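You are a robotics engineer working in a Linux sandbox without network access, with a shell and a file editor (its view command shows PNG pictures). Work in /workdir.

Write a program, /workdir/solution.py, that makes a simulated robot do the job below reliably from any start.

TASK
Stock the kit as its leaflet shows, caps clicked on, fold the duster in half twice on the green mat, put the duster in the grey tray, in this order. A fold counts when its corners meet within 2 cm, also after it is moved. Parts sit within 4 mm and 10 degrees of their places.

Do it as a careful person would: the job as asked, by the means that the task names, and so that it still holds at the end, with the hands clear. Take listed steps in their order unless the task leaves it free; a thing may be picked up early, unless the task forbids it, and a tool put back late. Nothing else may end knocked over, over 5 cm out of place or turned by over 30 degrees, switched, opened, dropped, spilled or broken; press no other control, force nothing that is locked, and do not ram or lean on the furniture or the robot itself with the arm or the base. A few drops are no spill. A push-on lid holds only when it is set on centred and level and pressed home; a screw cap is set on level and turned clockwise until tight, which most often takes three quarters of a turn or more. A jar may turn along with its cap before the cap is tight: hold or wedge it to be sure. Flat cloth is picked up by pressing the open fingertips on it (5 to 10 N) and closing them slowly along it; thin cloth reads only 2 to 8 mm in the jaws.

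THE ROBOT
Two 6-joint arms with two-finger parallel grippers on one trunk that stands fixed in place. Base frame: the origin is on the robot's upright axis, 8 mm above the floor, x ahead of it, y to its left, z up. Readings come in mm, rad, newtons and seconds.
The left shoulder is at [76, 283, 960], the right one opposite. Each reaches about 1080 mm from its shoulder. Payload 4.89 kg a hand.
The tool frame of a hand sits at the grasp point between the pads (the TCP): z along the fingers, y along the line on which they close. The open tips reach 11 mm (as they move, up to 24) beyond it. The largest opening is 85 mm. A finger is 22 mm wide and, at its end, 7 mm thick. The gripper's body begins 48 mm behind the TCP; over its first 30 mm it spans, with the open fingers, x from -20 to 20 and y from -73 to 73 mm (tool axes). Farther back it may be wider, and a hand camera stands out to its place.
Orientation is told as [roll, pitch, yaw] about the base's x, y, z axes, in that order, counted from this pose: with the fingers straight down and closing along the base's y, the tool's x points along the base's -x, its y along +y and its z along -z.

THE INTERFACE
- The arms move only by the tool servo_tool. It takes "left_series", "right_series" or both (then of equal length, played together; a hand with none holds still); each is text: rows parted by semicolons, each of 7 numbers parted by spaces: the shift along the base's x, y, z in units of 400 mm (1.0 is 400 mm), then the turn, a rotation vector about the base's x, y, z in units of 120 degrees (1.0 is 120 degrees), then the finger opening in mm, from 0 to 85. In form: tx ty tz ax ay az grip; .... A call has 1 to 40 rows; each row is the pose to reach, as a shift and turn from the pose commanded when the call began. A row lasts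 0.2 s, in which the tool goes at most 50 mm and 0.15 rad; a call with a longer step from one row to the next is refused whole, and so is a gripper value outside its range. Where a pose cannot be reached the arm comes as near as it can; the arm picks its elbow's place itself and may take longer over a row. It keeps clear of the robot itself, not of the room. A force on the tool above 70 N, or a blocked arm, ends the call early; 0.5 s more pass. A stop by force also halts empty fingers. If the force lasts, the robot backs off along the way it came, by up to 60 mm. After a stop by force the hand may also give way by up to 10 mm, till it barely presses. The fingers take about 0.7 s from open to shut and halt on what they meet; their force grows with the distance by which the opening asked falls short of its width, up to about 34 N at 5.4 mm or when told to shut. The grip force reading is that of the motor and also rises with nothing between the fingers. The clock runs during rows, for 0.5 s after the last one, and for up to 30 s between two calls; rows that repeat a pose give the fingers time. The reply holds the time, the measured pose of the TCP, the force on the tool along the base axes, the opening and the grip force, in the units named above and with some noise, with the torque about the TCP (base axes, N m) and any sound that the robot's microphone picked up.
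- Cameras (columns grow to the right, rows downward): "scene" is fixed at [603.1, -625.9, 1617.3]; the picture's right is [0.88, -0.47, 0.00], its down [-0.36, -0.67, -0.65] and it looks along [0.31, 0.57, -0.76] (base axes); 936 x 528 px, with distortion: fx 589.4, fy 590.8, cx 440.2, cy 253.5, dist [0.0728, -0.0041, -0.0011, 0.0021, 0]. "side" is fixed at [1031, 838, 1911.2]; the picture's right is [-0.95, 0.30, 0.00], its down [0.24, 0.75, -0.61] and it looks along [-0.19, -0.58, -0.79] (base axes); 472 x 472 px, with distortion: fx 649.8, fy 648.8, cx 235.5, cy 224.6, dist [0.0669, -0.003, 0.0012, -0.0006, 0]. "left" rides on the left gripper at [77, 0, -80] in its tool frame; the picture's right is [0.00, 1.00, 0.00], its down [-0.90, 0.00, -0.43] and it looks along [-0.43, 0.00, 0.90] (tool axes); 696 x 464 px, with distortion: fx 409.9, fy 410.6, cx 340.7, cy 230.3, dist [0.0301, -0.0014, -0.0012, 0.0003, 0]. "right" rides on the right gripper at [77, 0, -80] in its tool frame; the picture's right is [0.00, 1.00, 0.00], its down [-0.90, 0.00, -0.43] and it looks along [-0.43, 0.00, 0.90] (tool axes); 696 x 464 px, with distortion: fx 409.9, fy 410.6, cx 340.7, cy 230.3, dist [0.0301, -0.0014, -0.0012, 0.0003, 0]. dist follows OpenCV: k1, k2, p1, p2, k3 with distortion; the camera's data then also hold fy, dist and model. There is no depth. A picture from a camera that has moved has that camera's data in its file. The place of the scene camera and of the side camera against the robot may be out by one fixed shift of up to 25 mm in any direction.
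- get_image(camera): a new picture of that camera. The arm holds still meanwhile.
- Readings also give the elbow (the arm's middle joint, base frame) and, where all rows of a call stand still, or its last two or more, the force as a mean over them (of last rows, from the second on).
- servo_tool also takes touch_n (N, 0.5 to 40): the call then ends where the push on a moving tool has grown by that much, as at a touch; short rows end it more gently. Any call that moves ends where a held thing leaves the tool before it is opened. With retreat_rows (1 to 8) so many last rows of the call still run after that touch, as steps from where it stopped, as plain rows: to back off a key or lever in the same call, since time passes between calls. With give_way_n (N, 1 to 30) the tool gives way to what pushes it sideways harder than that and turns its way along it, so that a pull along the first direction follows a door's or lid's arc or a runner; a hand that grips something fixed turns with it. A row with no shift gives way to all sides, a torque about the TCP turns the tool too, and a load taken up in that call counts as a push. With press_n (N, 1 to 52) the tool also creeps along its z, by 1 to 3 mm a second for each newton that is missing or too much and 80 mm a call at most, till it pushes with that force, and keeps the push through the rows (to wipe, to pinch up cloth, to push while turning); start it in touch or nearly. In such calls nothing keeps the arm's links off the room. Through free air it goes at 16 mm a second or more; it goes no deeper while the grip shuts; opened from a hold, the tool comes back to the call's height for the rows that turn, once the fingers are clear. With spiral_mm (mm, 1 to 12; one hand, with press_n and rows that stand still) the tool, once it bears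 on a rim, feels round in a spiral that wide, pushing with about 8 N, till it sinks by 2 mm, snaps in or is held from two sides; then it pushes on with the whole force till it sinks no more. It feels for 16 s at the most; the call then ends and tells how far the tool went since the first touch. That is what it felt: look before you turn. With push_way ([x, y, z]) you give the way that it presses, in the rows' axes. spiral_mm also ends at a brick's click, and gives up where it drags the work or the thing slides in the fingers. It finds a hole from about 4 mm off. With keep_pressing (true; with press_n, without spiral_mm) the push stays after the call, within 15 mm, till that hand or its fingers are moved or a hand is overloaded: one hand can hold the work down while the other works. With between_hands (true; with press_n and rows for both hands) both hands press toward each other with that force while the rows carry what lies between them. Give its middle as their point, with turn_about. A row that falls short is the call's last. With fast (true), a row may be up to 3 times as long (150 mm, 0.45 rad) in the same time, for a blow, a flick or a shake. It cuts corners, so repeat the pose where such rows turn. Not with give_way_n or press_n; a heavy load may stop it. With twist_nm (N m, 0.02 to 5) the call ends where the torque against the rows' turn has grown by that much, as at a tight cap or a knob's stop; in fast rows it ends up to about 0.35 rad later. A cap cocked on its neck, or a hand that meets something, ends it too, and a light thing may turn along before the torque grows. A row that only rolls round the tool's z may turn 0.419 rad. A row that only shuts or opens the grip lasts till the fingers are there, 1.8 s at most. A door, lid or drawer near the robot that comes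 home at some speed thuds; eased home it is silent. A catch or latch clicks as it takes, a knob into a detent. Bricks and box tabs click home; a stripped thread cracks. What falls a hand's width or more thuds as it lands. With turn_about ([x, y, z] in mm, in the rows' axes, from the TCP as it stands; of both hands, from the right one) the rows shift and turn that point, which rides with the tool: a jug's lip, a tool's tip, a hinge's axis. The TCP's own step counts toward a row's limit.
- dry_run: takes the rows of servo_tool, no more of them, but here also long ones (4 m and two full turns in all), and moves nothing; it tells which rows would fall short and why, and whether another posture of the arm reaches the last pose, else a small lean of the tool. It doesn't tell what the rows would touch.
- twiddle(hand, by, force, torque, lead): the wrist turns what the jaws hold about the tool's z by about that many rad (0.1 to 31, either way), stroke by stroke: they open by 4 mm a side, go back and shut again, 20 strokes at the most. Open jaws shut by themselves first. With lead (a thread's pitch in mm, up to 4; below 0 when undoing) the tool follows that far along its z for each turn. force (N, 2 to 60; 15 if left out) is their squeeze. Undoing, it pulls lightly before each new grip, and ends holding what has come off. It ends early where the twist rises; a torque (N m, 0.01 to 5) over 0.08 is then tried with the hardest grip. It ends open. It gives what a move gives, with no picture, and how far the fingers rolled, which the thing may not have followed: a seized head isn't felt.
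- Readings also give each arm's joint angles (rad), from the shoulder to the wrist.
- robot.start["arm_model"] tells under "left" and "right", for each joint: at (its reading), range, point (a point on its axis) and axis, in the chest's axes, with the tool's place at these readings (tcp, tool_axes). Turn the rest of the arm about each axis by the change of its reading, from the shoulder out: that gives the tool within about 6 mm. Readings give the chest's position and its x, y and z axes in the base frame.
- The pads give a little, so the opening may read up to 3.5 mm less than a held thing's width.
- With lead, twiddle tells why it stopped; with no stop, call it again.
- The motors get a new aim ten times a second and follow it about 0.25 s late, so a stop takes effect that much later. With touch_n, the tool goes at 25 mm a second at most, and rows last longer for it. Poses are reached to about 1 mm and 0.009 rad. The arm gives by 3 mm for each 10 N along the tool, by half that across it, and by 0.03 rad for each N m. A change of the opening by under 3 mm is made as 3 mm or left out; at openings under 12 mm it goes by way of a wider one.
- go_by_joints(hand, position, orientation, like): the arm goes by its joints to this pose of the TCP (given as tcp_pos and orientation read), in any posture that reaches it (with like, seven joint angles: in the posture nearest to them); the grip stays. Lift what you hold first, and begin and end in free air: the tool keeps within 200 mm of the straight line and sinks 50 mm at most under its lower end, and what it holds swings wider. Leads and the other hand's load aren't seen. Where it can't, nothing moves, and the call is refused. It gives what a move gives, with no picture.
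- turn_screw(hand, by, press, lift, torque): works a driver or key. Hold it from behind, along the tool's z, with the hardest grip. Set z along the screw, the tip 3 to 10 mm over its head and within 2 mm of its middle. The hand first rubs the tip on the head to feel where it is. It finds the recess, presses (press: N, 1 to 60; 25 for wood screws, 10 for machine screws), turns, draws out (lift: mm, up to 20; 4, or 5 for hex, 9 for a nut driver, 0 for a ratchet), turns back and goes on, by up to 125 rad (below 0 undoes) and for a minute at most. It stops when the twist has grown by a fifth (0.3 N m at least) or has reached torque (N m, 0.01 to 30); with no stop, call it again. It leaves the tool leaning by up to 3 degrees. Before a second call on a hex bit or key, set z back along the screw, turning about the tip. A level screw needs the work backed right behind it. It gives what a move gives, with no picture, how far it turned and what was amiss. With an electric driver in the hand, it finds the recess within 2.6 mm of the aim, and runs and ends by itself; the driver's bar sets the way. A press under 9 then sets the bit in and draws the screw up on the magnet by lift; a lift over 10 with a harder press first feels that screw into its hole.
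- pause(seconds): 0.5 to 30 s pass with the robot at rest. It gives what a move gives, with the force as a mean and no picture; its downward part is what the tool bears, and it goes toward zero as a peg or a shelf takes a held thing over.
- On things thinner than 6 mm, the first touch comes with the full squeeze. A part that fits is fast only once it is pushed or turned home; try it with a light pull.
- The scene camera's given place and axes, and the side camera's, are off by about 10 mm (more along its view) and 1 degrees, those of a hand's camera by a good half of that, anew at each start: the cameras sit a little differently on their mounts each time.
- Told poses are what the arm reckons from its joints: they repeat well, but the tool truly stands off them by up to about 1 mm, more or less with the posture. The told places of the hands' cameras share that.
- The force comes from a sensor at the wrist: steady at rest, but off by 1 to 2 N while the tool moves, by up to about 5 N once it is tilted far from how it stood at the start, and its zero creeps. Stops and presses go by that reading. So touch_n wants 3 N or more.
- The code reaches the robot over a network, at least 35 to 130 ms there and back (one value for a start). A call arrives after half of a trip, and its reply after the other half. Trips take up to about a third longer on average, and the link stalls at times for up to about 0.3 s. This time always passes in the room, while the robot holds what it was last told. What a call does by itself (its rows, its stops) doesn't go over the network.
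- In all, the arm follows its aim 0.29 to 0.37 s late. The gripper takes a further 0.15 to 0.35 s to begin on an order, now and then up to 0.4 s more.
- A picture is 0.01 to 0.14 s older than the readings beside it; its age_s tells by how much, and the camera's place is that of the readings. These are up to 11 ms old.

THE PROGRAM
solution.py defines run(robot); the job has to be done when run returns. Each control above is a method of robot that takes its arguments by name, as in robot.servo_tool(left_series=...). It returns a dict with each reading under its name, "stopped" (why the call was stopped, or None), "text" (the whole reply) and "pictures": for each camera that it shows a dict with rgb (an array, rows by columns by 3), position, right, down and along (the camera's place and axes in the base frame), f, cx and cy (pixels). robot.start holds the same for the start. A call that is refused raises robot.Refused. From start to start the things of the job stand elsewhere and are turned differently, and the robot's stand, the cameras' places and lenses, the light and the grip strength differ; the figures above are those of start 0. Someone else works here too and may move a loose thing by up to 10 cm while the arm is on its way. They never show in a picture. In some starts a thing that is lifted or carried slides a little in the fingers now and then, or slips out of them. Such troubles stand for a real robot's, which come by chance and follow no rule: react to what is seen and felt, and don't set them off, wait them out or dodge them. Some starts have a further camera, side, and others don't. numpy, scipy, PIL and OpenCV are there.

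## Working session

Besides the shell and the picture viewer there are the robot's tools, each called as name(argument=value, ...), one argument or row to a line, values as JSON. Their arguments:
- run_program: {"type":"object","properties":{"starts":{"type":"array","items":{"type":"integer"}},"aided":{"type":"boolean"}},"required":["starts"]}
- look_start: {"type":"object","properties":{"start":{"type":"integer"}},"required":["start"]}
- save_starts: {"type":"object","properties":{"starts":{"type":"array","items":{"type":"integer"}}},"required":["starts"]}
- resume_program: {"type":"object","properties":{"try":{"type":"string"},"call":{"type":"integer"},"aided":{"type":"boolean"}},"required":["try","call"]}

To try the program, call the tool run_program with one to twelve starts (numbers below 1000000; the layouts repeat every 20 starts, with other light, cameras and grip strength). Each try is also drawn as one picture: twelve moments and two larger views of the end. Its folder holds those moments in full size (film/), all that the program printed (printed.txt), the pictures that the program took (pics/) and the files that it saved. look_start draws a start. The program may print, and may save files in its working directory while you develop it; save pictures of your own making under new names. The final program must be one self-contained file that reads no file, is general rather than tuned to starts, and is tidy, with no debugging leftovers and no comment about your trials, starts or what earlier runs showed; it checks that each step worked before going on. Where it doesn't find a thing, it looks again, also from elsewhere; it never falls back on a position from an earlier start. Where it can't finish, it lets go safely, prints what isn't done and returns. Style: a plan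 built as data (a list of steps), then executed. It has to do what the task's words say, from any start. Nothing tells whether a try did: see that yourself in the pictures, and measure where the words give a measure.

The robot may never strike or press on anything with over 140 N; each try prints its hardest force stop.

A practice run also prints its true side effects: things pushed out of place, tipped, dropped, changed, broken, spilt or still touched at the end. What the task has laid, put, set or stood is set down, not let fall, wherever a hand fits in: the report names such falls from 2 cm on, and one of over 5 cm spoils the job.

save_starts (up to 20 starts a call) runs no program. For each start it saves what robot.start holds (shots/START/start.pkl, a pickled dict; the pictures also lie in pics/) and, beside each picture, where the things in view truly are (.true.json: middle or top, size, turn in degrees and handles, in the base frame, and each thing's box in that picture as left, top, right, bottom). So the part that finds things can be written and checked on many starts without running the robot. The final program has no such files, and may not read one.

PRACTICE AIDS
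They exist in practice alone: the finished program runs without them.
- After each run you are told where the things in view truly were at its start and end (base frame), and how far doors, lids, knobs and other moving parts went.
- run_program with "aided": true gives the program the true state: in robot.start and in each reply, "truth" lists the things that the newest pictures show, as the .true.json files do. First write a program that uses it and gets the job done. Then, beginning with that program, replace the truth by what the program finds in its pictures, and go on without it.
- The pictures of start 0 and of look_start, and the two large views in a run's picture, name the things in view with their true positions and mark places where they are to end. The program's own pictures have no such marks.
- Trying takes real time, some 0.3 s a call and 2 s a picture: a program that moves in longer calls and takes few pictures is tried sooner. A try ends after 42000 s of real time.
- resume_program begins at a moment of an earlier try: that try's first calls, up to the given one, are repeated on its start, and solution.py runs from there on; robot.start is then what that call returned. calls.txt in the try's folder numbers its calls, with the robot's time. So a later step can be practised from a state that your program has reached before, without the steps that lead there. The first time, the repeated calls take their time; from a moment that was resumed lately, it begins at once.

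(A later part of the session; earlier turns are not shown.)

```bash
cd /workdir; cat src/00_head.py src/10_arm.py src/20_vision.py
```

```text
"""Stocks the cleaning kit, folds the duster twice on the mat and lays it in the tray.

Lengths are in mm, angles in rad and forces in N. The kit's frame has its origin on the table
under the middle of the tray, x toward the row of sockets, y along that row and z up.
"""
from collections import Counter
from collections.abc import Callable
from contextlib import suppress
from dataclasses import dataclass
from itertools import permutations, product

import cv2
import numpy as np
from scipy.optimize import least_squares
from scipy.spatial.transform import Rotation


class Setback(Exception):
    """A step did not turn out as meant."""


# ---------------------------------------------------------------------------------- geometry

X, Y, Z = np.eye(3)
LEVEL = X + Y
DOWN = np.diag([-1.0, 1.0, -1.0])
norm = np.linalg.norm


def unit(vector):
    return vector / np.maximum(norm(vector, axis=-1, keepdims=True), 1e-9)


def turn(rotation_vector):
    return Rotation.from_rotvec(rotation_vector).as_matrix()


def turn_between(start, end):
    return Rotation.from_matrix(end @ start.T).as_rotvec()


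def swing(start, end):
    """The shortest rotation vector that takes one direction to another."""
    axis = np.cross(start, end)
    return unit(axis) * np.arctan2(norm(axis), start @ end)


def bearing(vector):
    return np.arctan2(vector[..., 1], vector[..., 0])


def toward(angle):
    return np.stack([np.cos(angle), np.sin(angle), np.zeros_like(angle)], -1)


def lattice(*ranges):
    return np.stack(np.meshgrid(*ranges, indexing="ij"), -1).reshape(-1, len(ranges)).astype(float)


def lathe(profile, sides=32):
    """Points on a body of revolution about z, from (height, radius) pairs."""
    ring = toward(np.linspace(0, 2 * np.pi, sides, endpoint=False))
    return np.vstack([ring * radius + Z * height for height, radius in profile])


@dataclass(frozen=True, eq=False)
class Pose:
    """A place p and axes R; calling it carries points from its frame into the outer one."""
    p: np.ndarray
    R: np.ndarray

    def __call__(self, points):
        return np.asarray(points, float) @ self.R.T + self.p

    def __matmul__(self, other):
        return Pose(self(other.p), self.R @ other.R)

    def __add__(self, shift):
        return Pose(self.p + shift, self.R)

    @property
    def inverse(self):
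        return Pose(-self.p @ self.R, self.R.T)

    @property
    def axis(self):
        return self.R[..., 2]

    def turned(self, rotation_vector, pivot):
        rotation = turn(rotation_vector)
        return Pose(pivot + rotation @ (self.p - pivot), rotation @ self.R)

    def nudged(self, change):
        """Shifted (mm) and turned (mrad) in its own axes."""
        return self @ Pose(change[:3], turn(change[3:] / 1000))


# -------------------------------------------------------------------------------------- arms

HANDS = ("left", "right")
SIDE = {"left": 1, "right": -1}
SHOULDER = {hand: np.array([60.0, 420.0 * SIDE[hand], 960.0]) for hand in HANDS}
MIN_STRETCH, MAX_STRETCH = 200, 806
MAX_ROLL = 2.8
OPEN = 85


def tip_reach(opening):
    """How far the fingertips stand beyond the TCP."""
    return 24.5 - 57.15 * (1 - np.sqrt(1 - (opening / 114.3 - 0.1) ** 2))


def wrist(hand, pose):
    """The three wrist joints, the arm's stretch and the last joint's roll at tool poses."""
    last = pose.p - 242 * pose.axis
    offset = (last - SHOULDER[hand]) * LEVEL
    heading = bearing(offset) + SIDE[hand] * np.arcsin(127 / np.maximum(norm(offset, axis=-1), 127))
    across = toward(heading + np.pi / 2)
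    back = unit(np.cross(across, pose.axis))
    middle = last + 100 * back
    first = middle + SIDE[hand] * 127 * across
    roll = np.arctan2(np.sum(pose.R[..., 1] * back, -1), np.sum(pose.R[..., 0] * back, -1))
    arm = first - SHOULDER[hand]
    stretch = norm(arm, axis=-1) * (np.sum(arm * toward(heading), -1) > 100)
    return np.stack([first, middle, last], -2), stretch, roll


def within_reach(hand, pose, pivot, hinge=None):
    """The pose, leant about the pivot as little as the arm's length calls for."""
    hinge = unit(np.cross(pivot - SHOULDER[hand], Z)) if hinge is None else hinge
    for lean in sorted(np.arange(-1, 1, 0.01), key=abs):
        leant = pose.turned(hinge * lean, pivot)
        if MIN_STRETCH < wrist(hand, leant)[1] < MAX_STRETCH:
            return leant
    raise Setback(f"the {hand} arm does not reach")


def attitude(hand, pose):
    """The tool's lean and yaw, the yaw counted so that the last joint stays in its range."""
    lean = swing(-Z, pose.axis)
    yaw = bearing(turn(-lean) @ -pose.R[:, 0])
    rough = bearing(pose.p - SHOULDER[hand]) + wrist(hand, pose)[2]
    return lean + Z * (yaw + 2 * np.pi * np.round((rough - yaw) / (2 * np.pi)))


def trace(paths, step):
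    """Fills in each hand's list of poses with steps short enough for a row, the hands in time."""
    knots = np.array([[[pose.p, attitude(hand, pose)] for pose in path]
                      for hand, path in paths.items()]).swapaxes(0, 1)
    track = [knots[0]]
    for here, there in zip(knots, knots[1:]):
        count = 1 + int((norm(there - here, axis=-1) / [step, 0.12]).max())
        track += list(np.linspace(here, there, count + 1)[1:])
    return {hand: [Pose(p, turn(angles * LEVEL) @ turn(angles * Z) @ DOWN) for p, angles in own]
            for hand, own in zip(paths, np.swapaxes(track, 0, 1))}


def in_range(hand, pose):
    """The pose, shifted toward or away from the shoulder as far as the arm's length calls for."""
    while wrist(hand, pose)[1] < MIN_STRETCH:
        pose += 3 * X
    while wrist(hand, pose)[1] > MAX_STRETCH + 8:
        pose += 3 * unit((SHOULDER[hand] - pose.p) * LEVEL)
    return pose


def finger_boxes(opening):
    """The fingers and their links as boxes, each a range of the tool's x, y and z."""
    tip = tip_reach(opening)
    return [((-wide, wide), (side * opening / 2, side * min(opening / 2 + thick, 73)),
             (tip - back, tip - front))
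            for wide, thick, front, back in ((11, 7.5, 0, 6), (11, 13.5, 6, 40), (15, 32, 40, 55),
                                             (18, 45, 55, 70), (20, 73, 70, 120))
            for side in (-1, 1)]


class Rig:
    """The robot, moved by absolute poses, with its newest readings."""

    def __init__(self, robot):
        self.robot = robot
        self.reply = robot.start
        self.clicked = False
        self.opening = dict.fromkeys(HANDS, OPEN)
        self.trim = {hand: np.zeros(6) for hand in HANDS}
        self.gain = {hand: np.ones(3) for hand in HANDS}
        self.mount = {hand: self.pose(hand).inverse @ Shot(robot.start["pictures"][hand]).pose
                      for hand in HANDS}

    def pose(self, hand):
        axes = Rotation.from_euler("xyz", self.reply[f"{hand}_orientation"]).as_matrix() @ DOWN
        return Pose(np.array(self.reply[f"{hand}_tcp_pos"], float), axes)

    def width(self, hand):
        return self.reply[f"{hand}_gripper_width"]

    def look(self, hand):
        self.pause(0.5)
        picture = self.robot.get_image(camera=hand)["pictures"][hand]
        shot = Shot(picture, self.trim[hand], self.gain[hand])
        for box in finger_boxes(self.width(hand))[:6]:
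            shot.hidden |= shot.cover(self.pose(hand)(lattice(*box)))
        return shot

    def pause(self, seconds):
        self.reply = self.robot.pause(seconds=seconds)

    def send(self, rows, **options):
        """Plays rows of (shift, turn, opening) for each hand; tells whether they were stopped."""
        series = {}
        for hand, steps in rows.items():
            numbers = [[*shift / 400, *spin / np.radians(120), gap] for shift, spin, gap in steps]
            lines = [" ".join(f"{number:.6f}" for number in row) for row in numbers]
            series[f"{hand}_series"] = ";".join(lines)
            self.opening[hand] = steps[-1][2]
        self.reply = self.robot.servo_tool(**series, **options)
        heard = self.reply["text"].partition("heard")[2].partition("\n")[0]
        self.clicked |= "snap" in heard or "click" in heard
        return bool(self.reply["stopped"])

    def follow(self, paths, step=45, **options):
        """Takes the hands through their lists of poses; tells whether they were stopped."""
        tracks = trace({hand: [self.pose(hand), *path] for hand, path in paths.items()}, step)
        for first in range(0, min(map(len, tracks.values())) - 1, 40):
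            rows = {hand: [(pose.p - track[first].p, turn_between(track[first].R, pose.R),
                            self.opening[hand]) for pose in track[first + 1:first + 41]]
                    for hand, track in tracks.items()}
            if self.send(rows, **options):
                return True
        return False

    def go(self, hand, *path, step=45):
        """Moves one hand through free air."""
        if self.follow({hand: path}, step) or norm(self.pose(hand).p - path[-1].p) > 25:
            raise Setback(f"the {hand} hand was held up: {self.reply['stopped']}")

    def settle(self, hand, point, place):
        """Takes up what little a point of the tool is off its place."""
        for _ in range(3):
            if norm(place - self.pose(hand)(point)) > 0.5:
                self.shift(hand, place - self.pose(hand)(point))
        if norm(place - self.pose(hand)(point)) > 3:
            raise Setback(f"the {hand} hand falls short")

    def shift(self, hand, shift, step=45, **options):
        return self.follow({hand: [self.pose(hand) + shift]}, step, **options)

    def grip(self, hand, opening, rows=1, **options):
        return self.send({hand: [(0 * Z, 0 * Z, opening)] * rows}, **options)

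    def press(self, hand, force, rows=6, **options):
        self.grip(hand, self.opening[hand], rows, press_n=force, push_way=[0, 0, -1], **options)

    def relax(self, hand):
        """Gives way as far as the arm is sprung by a push."""
        force = np.array(self.reply[f"{hand}_ft_force"])
        if norm(force) > 5:
            self.shift(hand, force * [0.13, 0.13, 0.25])

    def park(self, hand):
        """Lifts the hand and draws it back to its own side."""
        now = self.pose(hand)
        rest = SHOULDER[hand] + [400, 130 * SIDE[hand], 100]
        risen = Pose(now.p * LEVEL + Z * max(now.p[2], rest[2] - 80), now.R)
        self.go(hand, in_range(hand, risen), Pose(rest, DOWN))

    def withdraw(self):
        """Parks both hands, whichever of them is in the other's way."""
        for hand in (*HANDS, HANDS[0]):
            with suppress(Setback, self.robot.Refused):
                self.park(hand)

    def view_pose(self, hand, target, distance, tilt, side=0.0, roll=0.0):
        """The tool pose from which the camera has the target in the part clear of the fingers."""
        sight = turn(Z * (bearing(target - SHOULDER[hand]) + side)) @ turn(-Y * tilt)
        axes = sight @ np.column_stack([Y, X, -Z]) @ turn(Z * roll) @ turn(-X * 0.2)
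        camera = Pose(target + distance * sight[:, 2], axes)
        return within_reach(hand, camera @ self.mount[hand].inverse, target)


# ---------------------------------------------------------------------------------- pictures

# Boxes of hue, saturation and value, in pictures scaled so that the kit is a middle grey.
ANY = (-360, 360)
COLOURS = {
    "white": [((-10, 70), (0.05, 0.2), (0.35, 9)), (ANY, (0, 0.2), (0.72, 9))],
    "teal": [((125, 195), (0.17, 1), (0.08, 9))],
    "purple": [((250, 310), (0.15, 1), (0.08, 9)), ((-50, -10), (0.1, 0.3), (0.08, 9))],
    "red": [((-8, 11), (0.6, 1), (0.15, 9))],
    "yellow": [((39, 56), (0.72, 1), (0.25, 9))],
    "black": [(ANY, (0, 0.55), (0, 0.2))],
    "orange": [((11, 25), (0.62, 1), (0.55, 9)), ((11, 23), (0.76, 1), (0.3, 9))],
    "blue": [((208, 240), (0.3, 1), (0.06, 9))],
    "pink": [((-35, -3), (0.25, 0.72), (0.15, 9))],
    "green": [((115, 165), (0.18, 1), (0.08, 9))],
    "table": [((28, 46), (0.2, 0.43), (0.22, 9))],
}


def sample(image, pixels):
    """Image values at pixel places of any shape; NaN outside the image."""
    flat = np.clip(pixels.reshape(-1, 2), -9, 9999).astype(np.float32)
    rows = np.resize(flat, (len(flat) // 1024 + 1, 1024, 2))
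    values = cv2.remap(image, rows, None, cv2.INTER_LINEAR, borderValue=(np.nan,) * 3)
    channels = image.shape[2:]
    return values.reshape(-1, *channels)[:len(flat)].reshape(pixels.shape[:-1] + channels)


class Shot:
    """A picture with its camera, corrected for the mount's error and the colour cast."""

    def __init__(self, picture, trim=np.zeros(6), gain=1.0):
        axes = np.column_stack([picture["right"], picture["down"], picture["along"]])
        told = Pose(np.array(picture["position"], float), Rotation.from_matrix(axes).as_matrix())
        self.pose = told.nudged(trim)
        self.rgb = (picture["rgb"] * gain / 255).astype(np.float32)
        self.focus = np.array([picture["f"], picture.get("fy", picture["f"])])
        self.centre = np.array([picture["cx"], picture["cy"]])
        self.lens = picture.get("dist", [0] * 5)
        self.hidden = np.zeros(self.rgb.shape[:2], bool)
        self.masks = {}

    def pixels(self, local):
        """Where points given in the camera's own frame appear."""
        flat = np.clip(local[..., :2] / np.maximum(local[..., 2:], 1e-3), -2, 2)
        x, y = flat[..., 0], flat[..., 1]
        k1, k2, p1, p2, k3 = self.lens
        r = x * x + y * y
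        bulge = 1 + r * (k1 + r * (k2 + r * k3)) + 2 * (p1 * y + p2 * x)
        return np.stack([x * bulge + p2 * r, y * bulge + p1 * r], -1) * self.focus + self.centre

    def project(self, points):
        return self.pixels(self.pose.inverse(points))

    def at(self, image, points):
        return sample(image, self.project(points))

    def mask(self, colour):
        """1 where the picture has that colour, 0 where it has not, NaN where it is hidden."""
        if colour not in self.masks:
            mask = self.darkness() if colour == "dark" else self.coloured(COLOURS[colour])
            self.masks[colour] = np.where(self.hidden, np.nan, mask)
        return self.masks[colour]

    def darkness(self):
        """High where the picture is much darker than its surroundings."""
        grey = cv2.GaussianBlur(self.rgb.mean(2), (0, 0), 1) + 0.01
        return np.clip(1.6 * (1 - grey / cv2.dilate(grey, np.ones((21, 21)))), 0, 1)

    def coloured(self, boxes):
        hsv = cv2.cvtColor(cv2.GaussianBlur(self.rgb, (0, 0), 0.8), cv2.COLOR_RGB2HSV)
        hsv[..., 0] = (hsv[..., 0] + 50) % 360 - 50
        mask = np.any([cv2.inRange(hsv, *np.array(box, float).T) for box in boxes], 0)
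        return cv2.GaussianBlur(mask.astype(np.float32), (0, 0), 0.8)

    def cover(self, points):
        """The pixels that a convex body covers, and a narrow border."""
        hull = cv2.convexHull(self.project(points).round().astype(np.int32))
        covered = cv2.fillConvexPoly(np.zeros(self.hidden.shape, np.uint8), hull, 1)
        return cv2.polylines(covered, [hull], True, 1, 3) > 0


def match_outline(rgb, mask, corners, reach):
    """Seeks the edge of a masked region across the convex outline of some pixels.

    Gives weights that mix the corners into outline points, the outline's normals there,
    the edge found along each normal, and which points of the outline were in view.
    """
    hull = cv2.convexHull(corners.astype(np.float32), returnPoints=False).ravel()
    sides = corners[np.roll(hull, -1)] - corners[hull]
    marks = np.r_[0, np.cumsum(norm(sides, axis=1))]
    spots = np.interp((np.arange(80) + 0.5) / 80 * marks[-1], marks, np.arange(len(marks)))
    side = np.minimum(spots.astype(int), len(hull) - 1)
    share, pick = (spots - side)[:, None], np.eye(len(corners))
    mix = pick[hull[side]] * (1 - share) + pick[np.roll(hull, -1)[side]] * share
    normals = unit(sides[side][:, ::-1] * [1, -1])
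    offsets = np.arange(-reach - 2.5, reach + 2.6, 0.5)
    lines = (mix @ corners)[:, None] + offsets[:, None] * normals[:, None]
    strips = lines + np.array([-1, 0, 1])[:, None, None, None] * unit(sides[side])[:, None]
    colour, inside = sample(rgb, strips).mean(0), sample(mask, strips).mean(0)
    drop = np.nan_to_num(inside[:, :-10] - inside[:, 10:])
    slope = np.nan_to_num(norm(colour[:, 3:-7] - colour[:, 7:-3], axis=-1))
    best, each = np.argmax(slope * np.clip(drop, 0, 0.5), 1), np.arange(len(mix))
    near = np.abs(offsets[5:-5] - offsets[5 + best, None]) <= 1.5
    steepest = slope[each, best]
    peak = near * np.maximum(slope - 0.6 * steepest[:, None], 0) + 1e-9
    found = mix @ corners + normals * (peak @ offsets[5:-5] / peak.sum(1))[:, None]
    good = (drop[each, best] > 0.3) & (steepest > 0.25 * np.percentile(steepest, 80))
    return mix[good], normals[good], found[good], np.isfinite(inside.sum(1)) | good


def fit_outlines(model, images, spread, reaches=(8, 4, 2), start=None, weights=None):
    """Finds the numbers for which the outlines that model(numbers) gives lie on edges.

    images holds a picture and a mask for each outline, spread the likely size of each number.
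    Gives the numbers and, for each outline, the share of it that met an edge.
    """
    numbers = np.zeros(len(spread)) if start is None else start

    def gaps(trial):
        return [np.sum((mix @ corners - found) * normals, 1)
                for corners, (mix, normals, found, _) in zip(model(trial), matches)]

    def cost(trial):
        gap = np.concatenate(gaps(trial)) / (0.25 * reach)
        return np.r_[weight * np.sign(gap) * np.sqrt(np.log1p(gap ** 2)), trial / spread]

    for reach in reaches:
        matches = [match_outline(*image, corners, reach)
                   for image, corners in zip(images, model(numbers))]
        weight = np.repeat(weights or [1] * len(images), [len(match[0]) for match in matches])
        numbers = least_squares(cost, numbers, x_scale=spread, ftol=1e-4, method="lm").x
    return numbers, np.array([np.sum(np.abs(gap) < 1.2) / max(match[3].sum(), 30)
                              for gap, match in zip(gaps(numbers), matches)])
```

```bash
cd /workdir; cat src/40_parts.py src/50_plan.py src/90_run.py
```

```text
# --------------------------------------------------------------------------------- the parts

@dataclass(frozen=True)
class Kind:
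    """A sort of part. Its coloured body and its head are (height, radius) pairs from its foot."""
    name: str
    colour: str
    body: tuple
    head: tuple
    keep_free: float
    sunk: float = 0

    @property
    def radius(self):
        return max(radius for _, radius in self.body)

    @property
    def barrel(self):
        return max(height for height, radius in self.body if radius > 0.8 * self.radius)

    @property
    def length(self):
        return (self.body + self.head)[-1][0]


HOLDER_FLOOR = 6
NECK = ((68, 6.2), (78, 6.2), (80, 4.1))
BRISTLES = ((88, 5), (104, 5.5))
FLASK = ((0, 15), (1.5, 16), (60, 16), (68, 8))
HANDLE = ((0, 6), (1.5, 7), (75, 7), (78, 6))
WHITE = Kind("white bottle", "white", FLASK, NECK, 38)
TEAL = Kind("teal bottle", "teal", FLASK, NECK, 38)
TUBE = Kind("swab tube", "purple", ((0, 11), (1.5, 12), (60, 12), (68, 7.7)), NECK, 38)
SOFT = Kind("red brush", "red", HANDLE, BRISTLES, 50, 22)
BRASS = Kind("yellow brush", "yellow", HANDLE, BRISTLES, 50, 22)
PEN = Kind("pen", "black", ((0, 8), (1.5, 9), (78, 9)), ((86, 5.5), (98, 1)), 50, 22)
CAP = Kind("bottle cap", "orange", ((0, 10.5), (1, 11), (16, 11), (18, 9.5)), (), 1.5)
PEN_CAP = Kind("pen cap", "blue", ((0, 9), (21, 9), (25, 7.3)), (), -1)
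SOCKETS = [Kind("socket", "dark", ((0, radius),), (), 0) for radius in SOCKET_RADIUS]


@dataclass(eq=False)
class Part:
    """A part whose pose has its origin at the foot and z toward the head."""
    kind: Kind
    pose: Pose

    @property
    def upright(self):
        return self.pose.axis[2] > 0.95

    @property
    def middle(self):
        return self.pose(Z * self.kind.barrel / 2)

    def reversed(self):
        return Part(self.kind, self.pose.turned(np.pi * self.pose.R[:, 0], self.middle))

    def body(self, sunk):
        """What shows of the body when it stands that deep in a hole, with the gap round it."""
        mouth = [(sunk, self.kind.radius + 1)] if sunk else []
        return self.pose(lathe(mouth + [ring for ring in self.kind.body if ring[0] >= sunk], 48))

    def solid(self):
        return self.pose(lathe(self.kind.body + self.kind.head))


def floor_at(kit, points):
    """The height of what a thing would rest on there: table, tray or socket block."""
    x, y, _ = np.moveaxis(kit.inverse(points), -1, 0)
    block = ROW[2] * (np.abs(x - ROW[0]) < 33)
    return kit.p[2] + (np.abs(y) < 120) * np.where(np.abs(x) < 118, TRAY_FLOOR, block)


def likeness(shots, kind, feet, axis, sunk):
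    """For trial places of a part, how well its colour fills its outline and ends there."""
    spots = [(share, angle) for share in (0, 0.25, 0.5, 0.75, 1) for angle in (0, np.pi)]
    spots += [(0, -np.pi * k / 4) for k in (1, 2, 3)]
    spots += [] if kind.head else [(1, np.pi * k / 4) for k in (1, 2, 3)]
    shares, angles = np.array(spots).T[..., None, None]
    spine = feet + axis * (sunk + shares * (kind.barrel - sunk))
    contrasts = []
    for shot in shots:
        sight = unit(spine[4] - shot.pose.p)
        across = unit(np.cross(axis, sight))
        across, along = across * np.cos(angles), np.cross(sight, across) * np.sin(angles)
        rim = spine + kind.radius * (across + along * np.abs(sight @ axis)[:, None])
        mask, outward = shot.mask(kind.colour), 2.5 * (across + along)
        rays, top = rim + outward - shot.pose.p, spine[8] - shot.pose.p
        slope = rays @ axis + 1e-9
        behind_top = norm(rays * (top @ axis / slope)[..., None] - top, axis=-1) < kind.radius + 1
        contrast = shot.at(mask, rim - outward) - shot.at(mask, rim + outward)
        contrasts.append(np.where(behind_top, np.nan, contrast))
    contrasts = np.vstack(contrasts)
    return np.nansum(contrasts, 0) / (np.isfinite(contrasts).sum(0) + 0.7 * len(spots))


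def body_images(shots, part):
    """Each picture with the mask of a part's body, less what its own head may cover."""
    head = part.pose(lathe([(part.kind.body[-1][0], 5), *part.kind.head]))
    return [(shot.rgb, np.where(shot.cover(head) & bool(part.kind.head), np.nan,
                                shot.mask(part.kind.colour))) for shot in shots]


def refine(shots, part, sunk, spread, reaches=(8, 4, 2)):
    """The part moved onto its outline in the pictures, and the fit, 1 for one whole outline."""
    solids, images = [part.pose.inverse(part.body(sunk))], body_images(shots, part)
    if part.kind.head is NECK:
        solids.append(lathe(NECK))
        images += [(shot.rgb, shot.mask("white")) for shot in shots]

    def pose_at(numbers):
        return part.pose.turned(numbers[3:] / 1000, part.middle) + numbers[:3]

    def model(numbers):
        return [shot.project(pose_at(numbers)(solid)) for solid in solids for shot in shots]

    numbers, seen = fit_outlines(model, images, spread, reaches)
    return Part(part.kind, pose_at(numbers)), norm(seen[:len(shots)])


STANDING = np.array([5, 5, 1e-3, 1e-3, 1e-3, 1e-3])
HELD = np.array([3, 3, 0.3, 60, 60, 1e-3])
LYING = np.array([5, 5, 0.3, 20, 20, 200])


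def sharpen(shots, part):
    """Refines the pose of a loose part."""
    if abs(part.pose.axis[2]) > 0.95:
        return refine(shots, part, part.kind.sunk, STANDING)
    return refine(shots, part, 0, LYING)


def spot_parts(shots, kit, kind, count, area):
    """Up to count loose parts of a kind at the given spots, standing or lying, likeliest first."""
    ground = area * LEVEL + Z * floor_at(kit, area)[:, None]
    half = kind.barrel / 2
    stances = [(Z * (half + HOLDER_FLOOR * bool(kind.sunk)), [Z], kind.sunk),
               (Z * kind.radius, toward(np.arange(0, np.pi, 3 / (half + kind.radius))), 0)]
    trials = []
    for rise, directions, sunk in stances:
        hits = np.array([shot.at(shot.mask(kind.colour), ground + rise) for shot in shots])
        middles = (ground + rise)[np.nansum(hits, 0) > 0.45 * np.isfinite(hits).sum(0) + 0.3]
        for axis in directions if len(middles) else []:
            feet, axes = middles - axis * half, np.tile(axis, (len(middles), 1))
            trials.append(np.c_[likeness(shots, kind, feet, axis, sunk), feet, axes, middles])
    trials, found = np.vstack(trials or [np.zeros((0, 10))]), []
    trials = trials[np.argsort(-trials[:, 0])]
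    while len(found) < count + 3 and len(trials) and trials[0, 0] > 0.22:
        scores, (feet, axes, middles) = trials[:, 0], np.hsplit(trials[:, 1:], 3)
        close = norm(middles - middles[0], axis=1) < 1.8 * kind.radius
        best_of_each_stance = np.flatnonzero(close)[np.unique(axes[close, 2], return_index=True)[1]]
        rivals = [(scores[n], *sharpen(shots, Part(kind, Pose(feet[n], turn(swing(Z, axes[n]))))))
                  for n in best_of_each_stance]
        score, part, fit = max(rivals, key=lambda rival: rival[0] * rival[2])
        found.append((score * min(fit, 1) * (1.3 if part.upright else 1), part))
        trials = trials[~close]
    found.sort(key=lambda item: -item[0])
    return [part for merit, part in found[:count] if merit > 0.25]


# ------------------------------------------------------------------------ obstacles and grasps

# Ways to close in on a part: the play between it and the open fingers, how far off their middle
# it lies, and how far their closing line slants.
APPROACHES = [(12, 0, 0), (6, 0, 0), (6, -3, 0), (6, 3, 0),
              (6, 0, -0.13), (6, 0, 0.13), (6, 0, -0.24), (6, 0, 0.24)]
LEAVE_PLAY = 4
LYING_SLOPE = 0.2


def hand_points(opening):
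    """Points all over the hand and its camera, in the tool's frame."""
    housings = [((-56, -30), (-18, 18), (-122, -85)), ((62, 102), (-22, 22), (-120, -82)),
                ((38, 62), (-10, 10), (-130, -108))]
    points = [lathe([(-height, 38) for height in range(104, 243, 12)], 24)]
    for index, box in enumerate(finger_boxes(opening) + housings):
        spacing = 4 if index < 4 else 9
        grid = lattice(*(np.linspace(a, b, 2 + int(abs(b - a) / spacing)) for a, b in box))
        points.append(grid[((grid == grid.min(0)) | (grid == grid.max(0))).any(1)])
    return np.vstack(points)


WRIST_SHELL = lathe(64 * toward(np.linspace(np.pi / 2, np.pi, 8))[:, :2], 36)


def arm_points(hand, pose, local):
    """The hand's points at a pose, with the undersides of the wrist joints."""
    points = pose(local) - 8 * Z * (local[:, 2:] < -30)
    return np.vstack([points, *(joint + WRIST_SHELL for joint in wrist(hand, pose)[0])])


def disc(radius):
    return cv2.getStructuringElement(cv2.MORPH_ELLIPSE, (2 * radius + 1,) * 2)


def opened(mask, radius):
    """The mask without its pieces narrower than a disc."""
    return cv2.morphologyEx(mask.astype(np.uint8), cv2.MORPH_OPEN, disc(radius)) > 0


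class Relief:
    """Heights over the table, in cells of 1 mm laid out along the kit's axes."""
    XS, YS = np.arange(-300, 520), np.arange(-300, 620)

    def __init__(self, frame, heights=None):
        self.frame = frame
        flat = np.zeros((len(self.XS), len(self.YS)), np.uint8)
        self.heights = flat if heights is None else heights

    def cells(self, points):
        cells = (self.frame.inverse(points)[:, :2] - [self.XS[0], self.YS[0]]).round()
        return np.clip(cells, 0, np.subtract(self.heights.shape, 1)).astype(np.int32)

    def footprint(self, points):
        hull = cv2.convexHull(np.ascontiguousarray(self.cells(points)[:, ::-1]))
        return cv2.fillConvexPoly(np.zeros_like(self.heights), hull, 1)

    def add(self, points):
        height = np.uint8(np.clip(points[:, 2].max() - self.frame.p[2], 0, 255))
        self.heights = np.maximum(self.heights, self.footprint(points) * height)

    def widened(self, margin):
        return Relief(self.frame, cv2.dilate(self.heights, disc(margin)))

    def depth(self, points):
        """How deep the deepest of the points lies; below zero where all are clear."""
        return np.max(self.heights[tuple(self.cells(points).T)] + self.frame.p[2] - points[:, 2])


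def known_relief(kit, parts):
    """The kit and the given parts."""
    relief = Relief(kit)
    for box in (((118, 182), (-120, 120), [ROW[2]]), ((-118, -109), (-120, 120), [27]),
                ((109, 118), (-120, 120), [27]), ((-118, 118), (112, 120), [27]),
                ((-118, 118), (-120, -112), [27])):
        relief.add(kit(lattice(*box)))
    for part in parts:
        profile = part.kind.body + part.kind.head
        for piece in zip(profile) if part.upright else [profile]:
            relief.add(part.pose(lathe(piece)))
    return relief


def clutter_relief(shots, kit, parts):
    """Other things, from where no picture shows bare table: low, large, or the leaning leaflet."""
    relief = Relief(kit)
    ground = kit(lattice(relief.XS[::2], relief.YS[::2], [0])).reshape(len(relief.XS) // 2, -1, 3)

    def views(*colours):
        return np.array([shot.at(sum(map(shot.mask, colours)), ground) for shot in shots])

    bare = views("table", "green", "pink")
    covered = np.isfinite(bare).any(0) & ~np.any([opened(view > 0.5, 1) for view in bare], 0)
    covered &= np.cumsum(np.any([opened(view > 0.9, 4) for view in bare], 0), 0) > 0
    for own in (kit(lattice([-125, 205], [-128, 126], [0])), *(part.solid() for part in parts)):
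        covered &= relief.footprint(own)[::2, ::2] == 0
    low = opened(covered, 4)
    large = opened(~opened(~low, 8), 20)
    paper = large & (np.cumsum(large & opened((views("white") > 0.5).any(0), 3), 0) > 0)
    heights = np.maximum(low * 32, np.where(paper, 4 * np.cumsum(large, 0), 110 * large))
    heights = np.pad(np.minimum(heights, 255)[1:-1, 1:-1], 1).astype(np.uint8)
    relief = Relief(kit, heights.repeat(2, 0).repeat(2, 1))
    held = [part.pose.p for part in parts if part.kind.sunk and part.upright
            and floor_at(kit, part.pose.p) == kit.p[2]]
    if len(held) > 1:
        block = lattice([-26, 26], [-23, 23], [24]) @ turn(Z * bearing(held[0] - held[-1])).T
        relief.add(np.vstack([foot + block for foot in held]))
    return relief


class Room:
    """What the left arm has to keep clear of."""

    def __init__(self, kit, parts, clutter):
        known = known_relief(kit, parts)
        self.layers = [(known.widened(margin), price)
                       for margin, price in ((0, np.inf), (2, 6), (4, 4), (8, 3), (15, 1))]
        self.layers += [(clutter.widened(margin), price) for margin, price in ((2, 15), (15, 3))]

    def price(self, pose, local):
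        points = arm_points("left", pose, local)
        return sum(price for relief, price in self.layers if relief.depth(points) > 0)

    def lift_needed(self, points):
        return max(relief.depth(points) for relief, _ in self.layers) + 15


@dataclass
class Lane:
    """A room in which the hand has to go on by a stroke."""
    room: Room
    stroke: np.ndarray

    def price(self, pose, local):
        return max(self.room.price(pose + gone, local) for gone in np.linspace(0, self.stroke, 5))


@dataclass
class Grasp:
    """A part's pose in the tool's frame, and the tool's poses where it takes and leaves it."""
    price: float = np.inf
    opening: float = OPEN
    hold: Pose = None
    take: Pose = None
    leave: Pose = None


def tool_axes(axis, pitched, slant=0):
    """The tool's axes that close across a part, held at that pitch, and point down enough."""
    if abs(axis[2]) > LYING_SLOPE:
        closing = unit(np.cross(axis, toward(np.radians(np.arange(0, 360, 6)))))
    else:
        closing = unit(np.cross(axis, [Z, -Z])) @ turn(axis * slant)
    axes = np.stack([np.cross(closing, axis), closing, 0 * closing + axis], -1) @ pitched.T
    return axes[axes[:, 2, 2] < -0.5]


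def hold_pose(kind, pitched, ups, higher):
    """Where a part sits in the fingers, so that their tips clear what it rests on at both ends."""
    tip, axis = tip_reach(2 * kind.radius), pitched[:, 2]
    corners = lattice([-11, 11], [-kind.radius - 10, kind.radius + 10], [tip])
    centre, along = Z * (tip - 10), kind.barrel / 2
    for up in sorted(ups, key=lambda up: abs(up @ axis)):
        above = np.max((centre - corners) @ up)
        if abs(up @ axis) < LYING_SLOPE:
            centre = centre - up * (X + Z) * max(0, above - kind.radius + 1.5)
        else:
            along = kind.keep_free + higher + above if up @ axis > 0 else kind.length - 1.5 - above
    return Pose(centre - axis * along, pitched)


def cheapest(room, axes, foot, hold, local, bound):
    """Of the tool poses with those axes that have the part at foot, the best one and its price."""
    poses = Pose(foot - axes @ hold.p, axes)
    _, stretch, roll = wrist("left", poses)
    stretch = np.maximum(stretch, wrist("left", poses + Z * 70)[1] - 8)
    prices = 6 * np.arccos(np.minimum(-axes[:, 2, 2], 1)) ** 2 + 0.5 * np.abs(roll)
    prices += np.maximum(stretch - 770, 0) / 35
    cramped = wrist("left", poses + -75 * poses.axis)[1] < MIN_STRETCH
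    prices[cramped | (stretch > MAX_STRETCH) | (np.abs(roll) > MAX_ROLL)] = np.inf
    best = np.inf, None
    for index in np.argsort(prices):
        if prices[index] >= min(best[0], bound):
            break
        pose = Pose(poses.p[index], axes[index])
        price = prices[index] + room.price(pose, local)
        best = (price, pose) if price < best[0] else best
    return best


def plan_grasp(room, part, goal, room_at_goal):
    """The grasp with the most room and least lean that brings a part to the goal."""
    best, width = Grasp(), 2 * part.kind.radius
    narrow = hand_points(width + LEAVE_PLAY)
    heights = (0, 5, 10) if part.kind.head else (0, 3)
    for higher, (play, aside, slant) in product(heights, APPROACHES):
        surcharge = (higher + 12 - play) / 3 + 2 * abs(aside) + 100 * abs(slant)
        wide = hand_points(width + play)
        for pitch in sorted(np.radians(np.arange(-180, 180, 5)), key=abs):
            pitched, bound = turn(Y * (np.pi - pitch)), best.price - surcharge
            takes, leaves = tool_axes(part.pose.axis, pitched, slant), tool_axes(goal.axis, pitched)
            if bound < 0 or not (len(takes) and len(leaves)):
                continue
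            hold = hold_pose(part.kind, pitched, [takes[0, 2], leaves[0, 2]], higher)
            first, take = cheapest(room, takes, part.pose.p, hold + Y * aside, wide, bound)
            if first < bound:
                second, leave = cheapest(room_at_goal, leaves, goal.p, hold, narrow, bound - first)
                if first + second < bound:
                    best = Grasp(first + second + surcharge, width + play, hold, take, leave)
    return best


# ---------------------------------------------------------------------------------- the plan

# The parts in the leaflet's order, each with its socket, counted from the left.
LEAFLET = [(WHITE, 0), (TEAL, 1), (TUBE, 2), (CAP, 0), (CAP, 1), (CAP, 2),
           (SOFT, 3), (BRASS, 4), (PEN, 5), (PEN_CAP, 5)]
TRIES = 4


@dataclass(frozen=True)
class Step:
    """One thing to do. Its action checks its own outcome; its worker tidies up after a setback."""
    aim: str
    worker: Bench | Duster
    action: Callable
    arguments: tuple = ()


def build_plan(rig):
    bench = Bench(rig)
    duster = Duster(rig, bench)
    return [
        Step("find the kit", bench, bench.locate),
        *(Step(f"fit the {kind.name} at socket {index + 1}", bench,
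               bench.cap if kind in CAP_SEAT else bench.stand, (kind, index))
          for kind, index in LEAFLET),
        Step("find the duster", duster, duster.find),
        Step("fold the duster in half", duster, duster.fold_once),
        Step("fold the duster in half again", duster, duster.fold_again),
        Step("lay the duster in the tray", duster, duster.stow),
    ]


def execute(step, troubles):
    """Tries a step, letting go and looking afresh after each setback; tells whether it worked."""
    for attempt in range(TRIES):
        try:
            if attempt:
                step.worker.recover()
            step.action(*step.arguments)
            return True
        except troubles as trouble:
            print(f"Setback in the step '{step.aim}': {trouble}")
            with suppress(*troubles):
                step.worker.let_go()
    return False


def run(robot):
    rig, troubles = Rig(robot), (Setback, robot.Refused)
    plan = build_plan(rig)
    while plan and execute(plan[0], troubles):
        plan.pop(0)
    rig.withdraw()
    print(f"Not done: {'; '.join(step.aim for step in plan)}." if plan else "The job is done.")
```

```bash
cd /workdir/dev; cat tl.py pics.py mm.py replay.py full.py c_common.py cp.py b1.py; python3 tl.py 091:3016:136-152 "bottle cap"
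```

```text
import sys,pickle,glob,numpy as np
run,start,rng=sys.argv[1].split(':'); a,b=map(int,rng.split('-'))
rec=pickle.load(open(glob.glob(f'/workdir/runs/{run}_start{start}')[0]+'/rec.pkl','rb'))
for n in range(a,b+1):
    name,kw,r=rec[n]
    if name!='servo_tool': continue
    T={t['name'][:9]:(np.round(t['centre']).astype(int).tolist(),t.get('tilt')) for t in r.get('truth',[]) if t['name'] in sys.argv[2:]}
    print(n,np.round(r['left_tcp_pos']).astype(int).tolist(),np.round(r['left_ft_force']).astype(int).tolist(),round(r['left_gripper_width']),str(r['stopped'])[:14],str(T).replace(' ',''))
"""pics.py COLS WIDTH RUN:START:from-to ... -> /tmp/m.png of the pictures taken in those calls"""
import sys; from replay import *
ims=[];labs=[]
for job in sys.argv[3:]:
    f=Fake(rundir(job))
    for rng in job.split(':')[2].split(','):
        a,b=(list(map(int,rng.split('-')))*2)[:2]
        for n in sorted(f.ids):
            if a<=n<=b:
                for c,p in f.get(n)['pictures'].items(): ims.append(p['rgb'][...,::-1]); labs.append(f"{job.split(':')[1]}:{n} {c[0]}")
cv2.imwrite('/tmp/m.png',mont(ims,int(sys.argv[1]),int(sys.argv[2]),labs))
"""mm.py COLS WIDTH dir:name,name ... -> /tmp/m.png"""
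import sys, cv2, numpy as np
cols,w=int(sys.argv[1]),int(sys.argv[2]); ims=[]
for job in sys.argv[3:]:
    d,names=job.split(':')
    for n in names.split(','):
        im=cv2.imread(f'/workdir/runs/{d}/pics/{n}.png')
        h=int(w*2/3); s=min(w/im.shape[1],h/im.shape[0]); im=cv2.resize(im,None,fx=s,fy=s,interpolation=cv2.INTER_AREA)
        c=np.zeros((h,w,3),np.uint8); c[:im.shape[0],:im.shape[1]]=im[:h,:w]
        cv2.putText(c,f'{d[-4:]} {n}',(4,16),0,0.55,(0,255,255),2); ims.append(c)
while len(ims)%cols: ims.append(ims[0]*0)
cv2.imwrite('/tmp/m.png',np.vstack([np.hstack(ims[i:i+cols]) for i in range(0,len(ims),cols)]))
"""replay.py RUN [calls to dump fits at...]: replays a recorded run through solution.py (or the run's own with OWN=1)."""
import sys,os,pickle,glob,cv2,numpy as np,importlib.util
sys.path.insert(0,'/workdir/dev')
from mont import mont
def load(path):
    spec=importlib.util.spec_from_file_location('sol',path); S=importlib.util.module_from_spec(spec); sys.modules['sol']=S; spec.loader.exec_module(S); return S
class End(BaseException): pass
class Fake:
    class Refused(Exception): pass
    def __init__(s,d,last=10**9):
        s.d=d; s.rec=pickle.load(open(d+'/rec.pkl','rb')); s.n=0; s.ids=dict(zip([n for n,r in enumerate(s.rec) if r[2]['pictures']],sorted({int(os.path.basename(f).split('_')[0]) for f in glob.glob(d+'/pics/*.png')}))); s.start=s.get(0); s.last=last
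    def get(s,n):
        r=dict(s.rec[n][2]); r['pictures']={c:{**p,'rgb':cv2.imread(f'{s.d}/pics/{s.ids[n]:03d}_{c}.png')[...,::-1].copy()} for c,p in r['pictures'].items()}; return r
    def __getattr__(s,name):
        def call(**kw):
            s.n+=1
            if s.n>=len(s.rec) or s.n>s.last or s.rec[s.n][0]!=name: raise End(s.n)
            return s.get(s.n)
        return call
def overlay(S,model,images,n0,n1,scale=3):
    out={}
    for (rgb,mask),a,b in zip(images,model(n0),model(n1)):
        if id(rgb) not in out: out[id(rgb)]=[cv2.resize((np.clip(rgb,0,1)**.7*255).astype(np.uint8)[...,::-1],None,fx=scale,fy=scale,interpolation=cv2.INTER_CUBIC),[]]
        im,pts=out[id(rgb)]
        m=cv2.resize(np.nan_to_num(mask),None,fx=scale,fy=scale)>.5; near=np.zeros(m.shape,np.uint8); h=cv2.convexHull((b*scale+1).astype(np.int32)); cv2.fillConvexPoly(near,h,1); cv2.polylines(near,[h],True,1,30)
        im[(cv2.morphologyEx(m.astype(np.uint8),cv2.MORPH_GRADIENT,np.ones((2,2)))>0)&(near>0)]=(255,255,0)
        cv2.polylines(im,[h],True,(0,255,0),1)
        for p in S.match_outline(rgb,mask,b,2)[2]: cv2.circle(im,tuple((p*scale+1).round().astype(int)),2,(0,0,255),-1)
        pts.append(b*scale)
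    res=[]
    for im,pts in out.values():
        p=np.clip(np.vstack(pts),0,im.shape[1::-1]); c=(p.min(0)+p.max(0))/2; r=max(np.ptp(p,axis=0).max()/2+40,120)
        res.append(cv2.getRectSubPix(im,(int(2*r),int(2*r)),tuple(map(float,c))))
    return res
def rundir(a): return glob.glob(f'/workdir/runs/{a.split(":")[0].zfill(3)}_start{a.split(":")[1]}')[0]
if __name__=='__main__':
    ims=[]
    for job in sys.argv[1:]:
        d=rundir(job); at=[int(x) for x in job.split(':')[2].split(',')] if job.count(':')>1 else []
        ids=sorted(Fake(d).ids); at=[max(i for i in ids if i<=a) for a in at]
        S=load(d+'/solution.py' if os.environ.get('OWN') else '/workdir/solution.py'); S.G['replay']=True
        if not os.environ.get('V'): 
            S.log=lambda *a: print(*a) if (not at or S.G['n'] in at) else None
        old=S.fit_outlines
        def new(model,images,spread,*a,old=old,S=S,at=at,**k):
            r=old(model,images,spread,*a,**k)
            if S.G['n'] in at: ims.extend(overlay(S,model,images,np.zeros(len(spread)),r[0])); print(S.G['n'],r)
            return r
        S.fit_outlines=new
        try: S.run(Fake(d,max(at) if at else 10**9))
        except End as e: print('end',e)
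    if ims: cv2.imwrite('/tmp/m.png',mont(ims,min(len(ims),3),600))

print=lambda *a:log('SETBACK' if 'Setb' in a[0] else 'note',G['n'],a[0].split("': ")[-1])
_run=run
def run(robot):
    robot=Recorder(robot)
    try: _run(robot); robot.get_image(camera='scene')
    except Exception: log('FAIL',G['n'],traceback.format_exc()[-600:])
    finally: robot.save()
def dtruth(d):
    L=tfind(G['T'],'duster')
    if not L: return 'no truth'
    t=L[0]; C=d.mat.inverse(np.array(t['own_corners'])); K=d.mat.inverse(np.array(t['corners']))
    D=norm(C[:,None]-C,axis=2); own=d.mat.inverse(d.corners)
    err=[(o-K[norm(K-o,axis=1).argmin()])[:2].round().astype(int).tolist() for o in own]
    return f"own {C.round().astype(int).tolist()} f1 {D[0,3]:.0f} {D[1,2]:.0f} all {D.max():.0f} top {t['top_z']-d.mat.p[2]:.0f} open {t['lies_open']} sides {sides(d.corners).round().astype(int).tolist()} err {err}".replace(', ',',')
@after(Duster,'find')
def _(r,d): m=tfind(G['T'],'green mat'); log('find',G['n'],(d.mat.p-m[0]['top']).round(1) if m else '',round(d.mat_size),round(d.size),dtruth(d))
@after(Duster,'inspect')
def _(r,d,*a): log('insp',G['n'],dtruth(d))
@after(Duster,'pinch')
def _(r,d,hand,*a,**k): log(' pinch',G['n'],hand,d.rig.width(hand),d.mat.inverse(r.p).round())
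@after(Duster,'rub')
def _(r,d,hand,gaps,*a):
    if gaps[-1]==0 and d.rig.width(hand)>6: log('  wad',G['n'],hand,d.rig.width(hand))
@after(globals(),'overlap_gap')
def _(r,*a): log('note p',r)

@after(globals(),'notch_near')
def _(r,shot,g,o,s):
    L=tfind(G['T'],'duster'); C=np.array(L[0]['own_corners']) if L else np.zeros((4,3)); W=-np.array([o,s]).T; f=lambda v:str((v@W).round().astype(int).tolist()).replace(' ','')
    log('note N',f(r[0]-r[1]),'=%.0f='%norm(C[:,None]-C,axis=2).max(),f(C[1:]-C[0]))
@after(globals(),'corner_near')
def _(r,shot,g,o,s): log('note c%d,%d'%((r-g)@o,(r-g)@s))
_cp=Duster.check_pleat
def _cp2(d,tips):
    global patch_corners
    old=patch_corners
    def pc(*a):
        c=old(*a); L=tfind(G['T'],'duster'); C=np.array(L[0]['own_corners']) if L else np.zeros((4,3))
        log('note gath %.0f true_len %.0f'%(sides(d.corners)[3]-sides(c)[3],norm(C[0]-C[3]))); return c
    patch_corners=pc
    try: return _cp(d,tips)
    finally: patch_corners=old
Duster.check_pleat=_cp2
LEAFLET=LEAFLET[:6]; TRIES=3
_bp=build_plan
def build_plan(rig): return _bp(rig)[:-4]
136 [712, 383, 829] [0, -1, -1] 34 None {'bottleca':([619,307,738],0)}
139 [713, 384, 754] [0, 0, 0] 34 None {'bottleca':([619,307,738],0)}
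140 [713, 383, 754] [1, 1, 0] 34 None {'bottleca':([619,307,738],0)}
141 [713, 383, 754] [0, 0, 0] 34 None {'bottleca':([619,307,738],0)}
142 [713, 383, 754] [0, -1, 0] 22 None {'bottleca':([619,307,738],0)}
143 [713, 383, 779] [0, 0, 0] 22 None {'bottleca':([619,307,738],0)}
144 [823, 86, 917] [0, 0, -1] 20 None {'bottleca':([619,307,738],0)}
147 [856, 112, 866] [-1, 0, 0] 20 None {'bottleca':([619,307,738],0)}
148 [856, 113, 847] [0, 0, 0] 20 None {'bottleca':([619,307,738],0)}
149 [854, 113, 847] [0, 1, -1] 20 None {'bottleca':([619,307,738],0)}
150 [856, 112, 848] [0, 0, -1] 20 None {'bottleca':([619,307,738],0)}
151 [856, 112, 848] [0, 0, 0] 20 None {'bottleca':([619,307,738],0)}
152 [856, 112, 839] [0, 0, 1] 20 stopped in row {'bottleca':([619,307,738],0)}
```

```bash
cd /workdir/dev; rm -f /tmp/m.png; ls ../runs | tail -30; python3 pics.py 3 560 091:3016:128-156
```

```text
086_start4084
087_start4084
087_start4164
088_start5000
088_start5001
088_start5002
088_start5003
088_start5005
088_start5006
088_start5007
088_start5009
088_start5011
088_start5016
088_start5018
088_start53
090_start5004
090_start5014
090_start5015
090_start5017
090_start5019
090_start5028
090_start5030
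090_start5033
090_start5075
090_start5082
090_start6084
090_start6124
091_start3016
091_start5015
091_start6124
```

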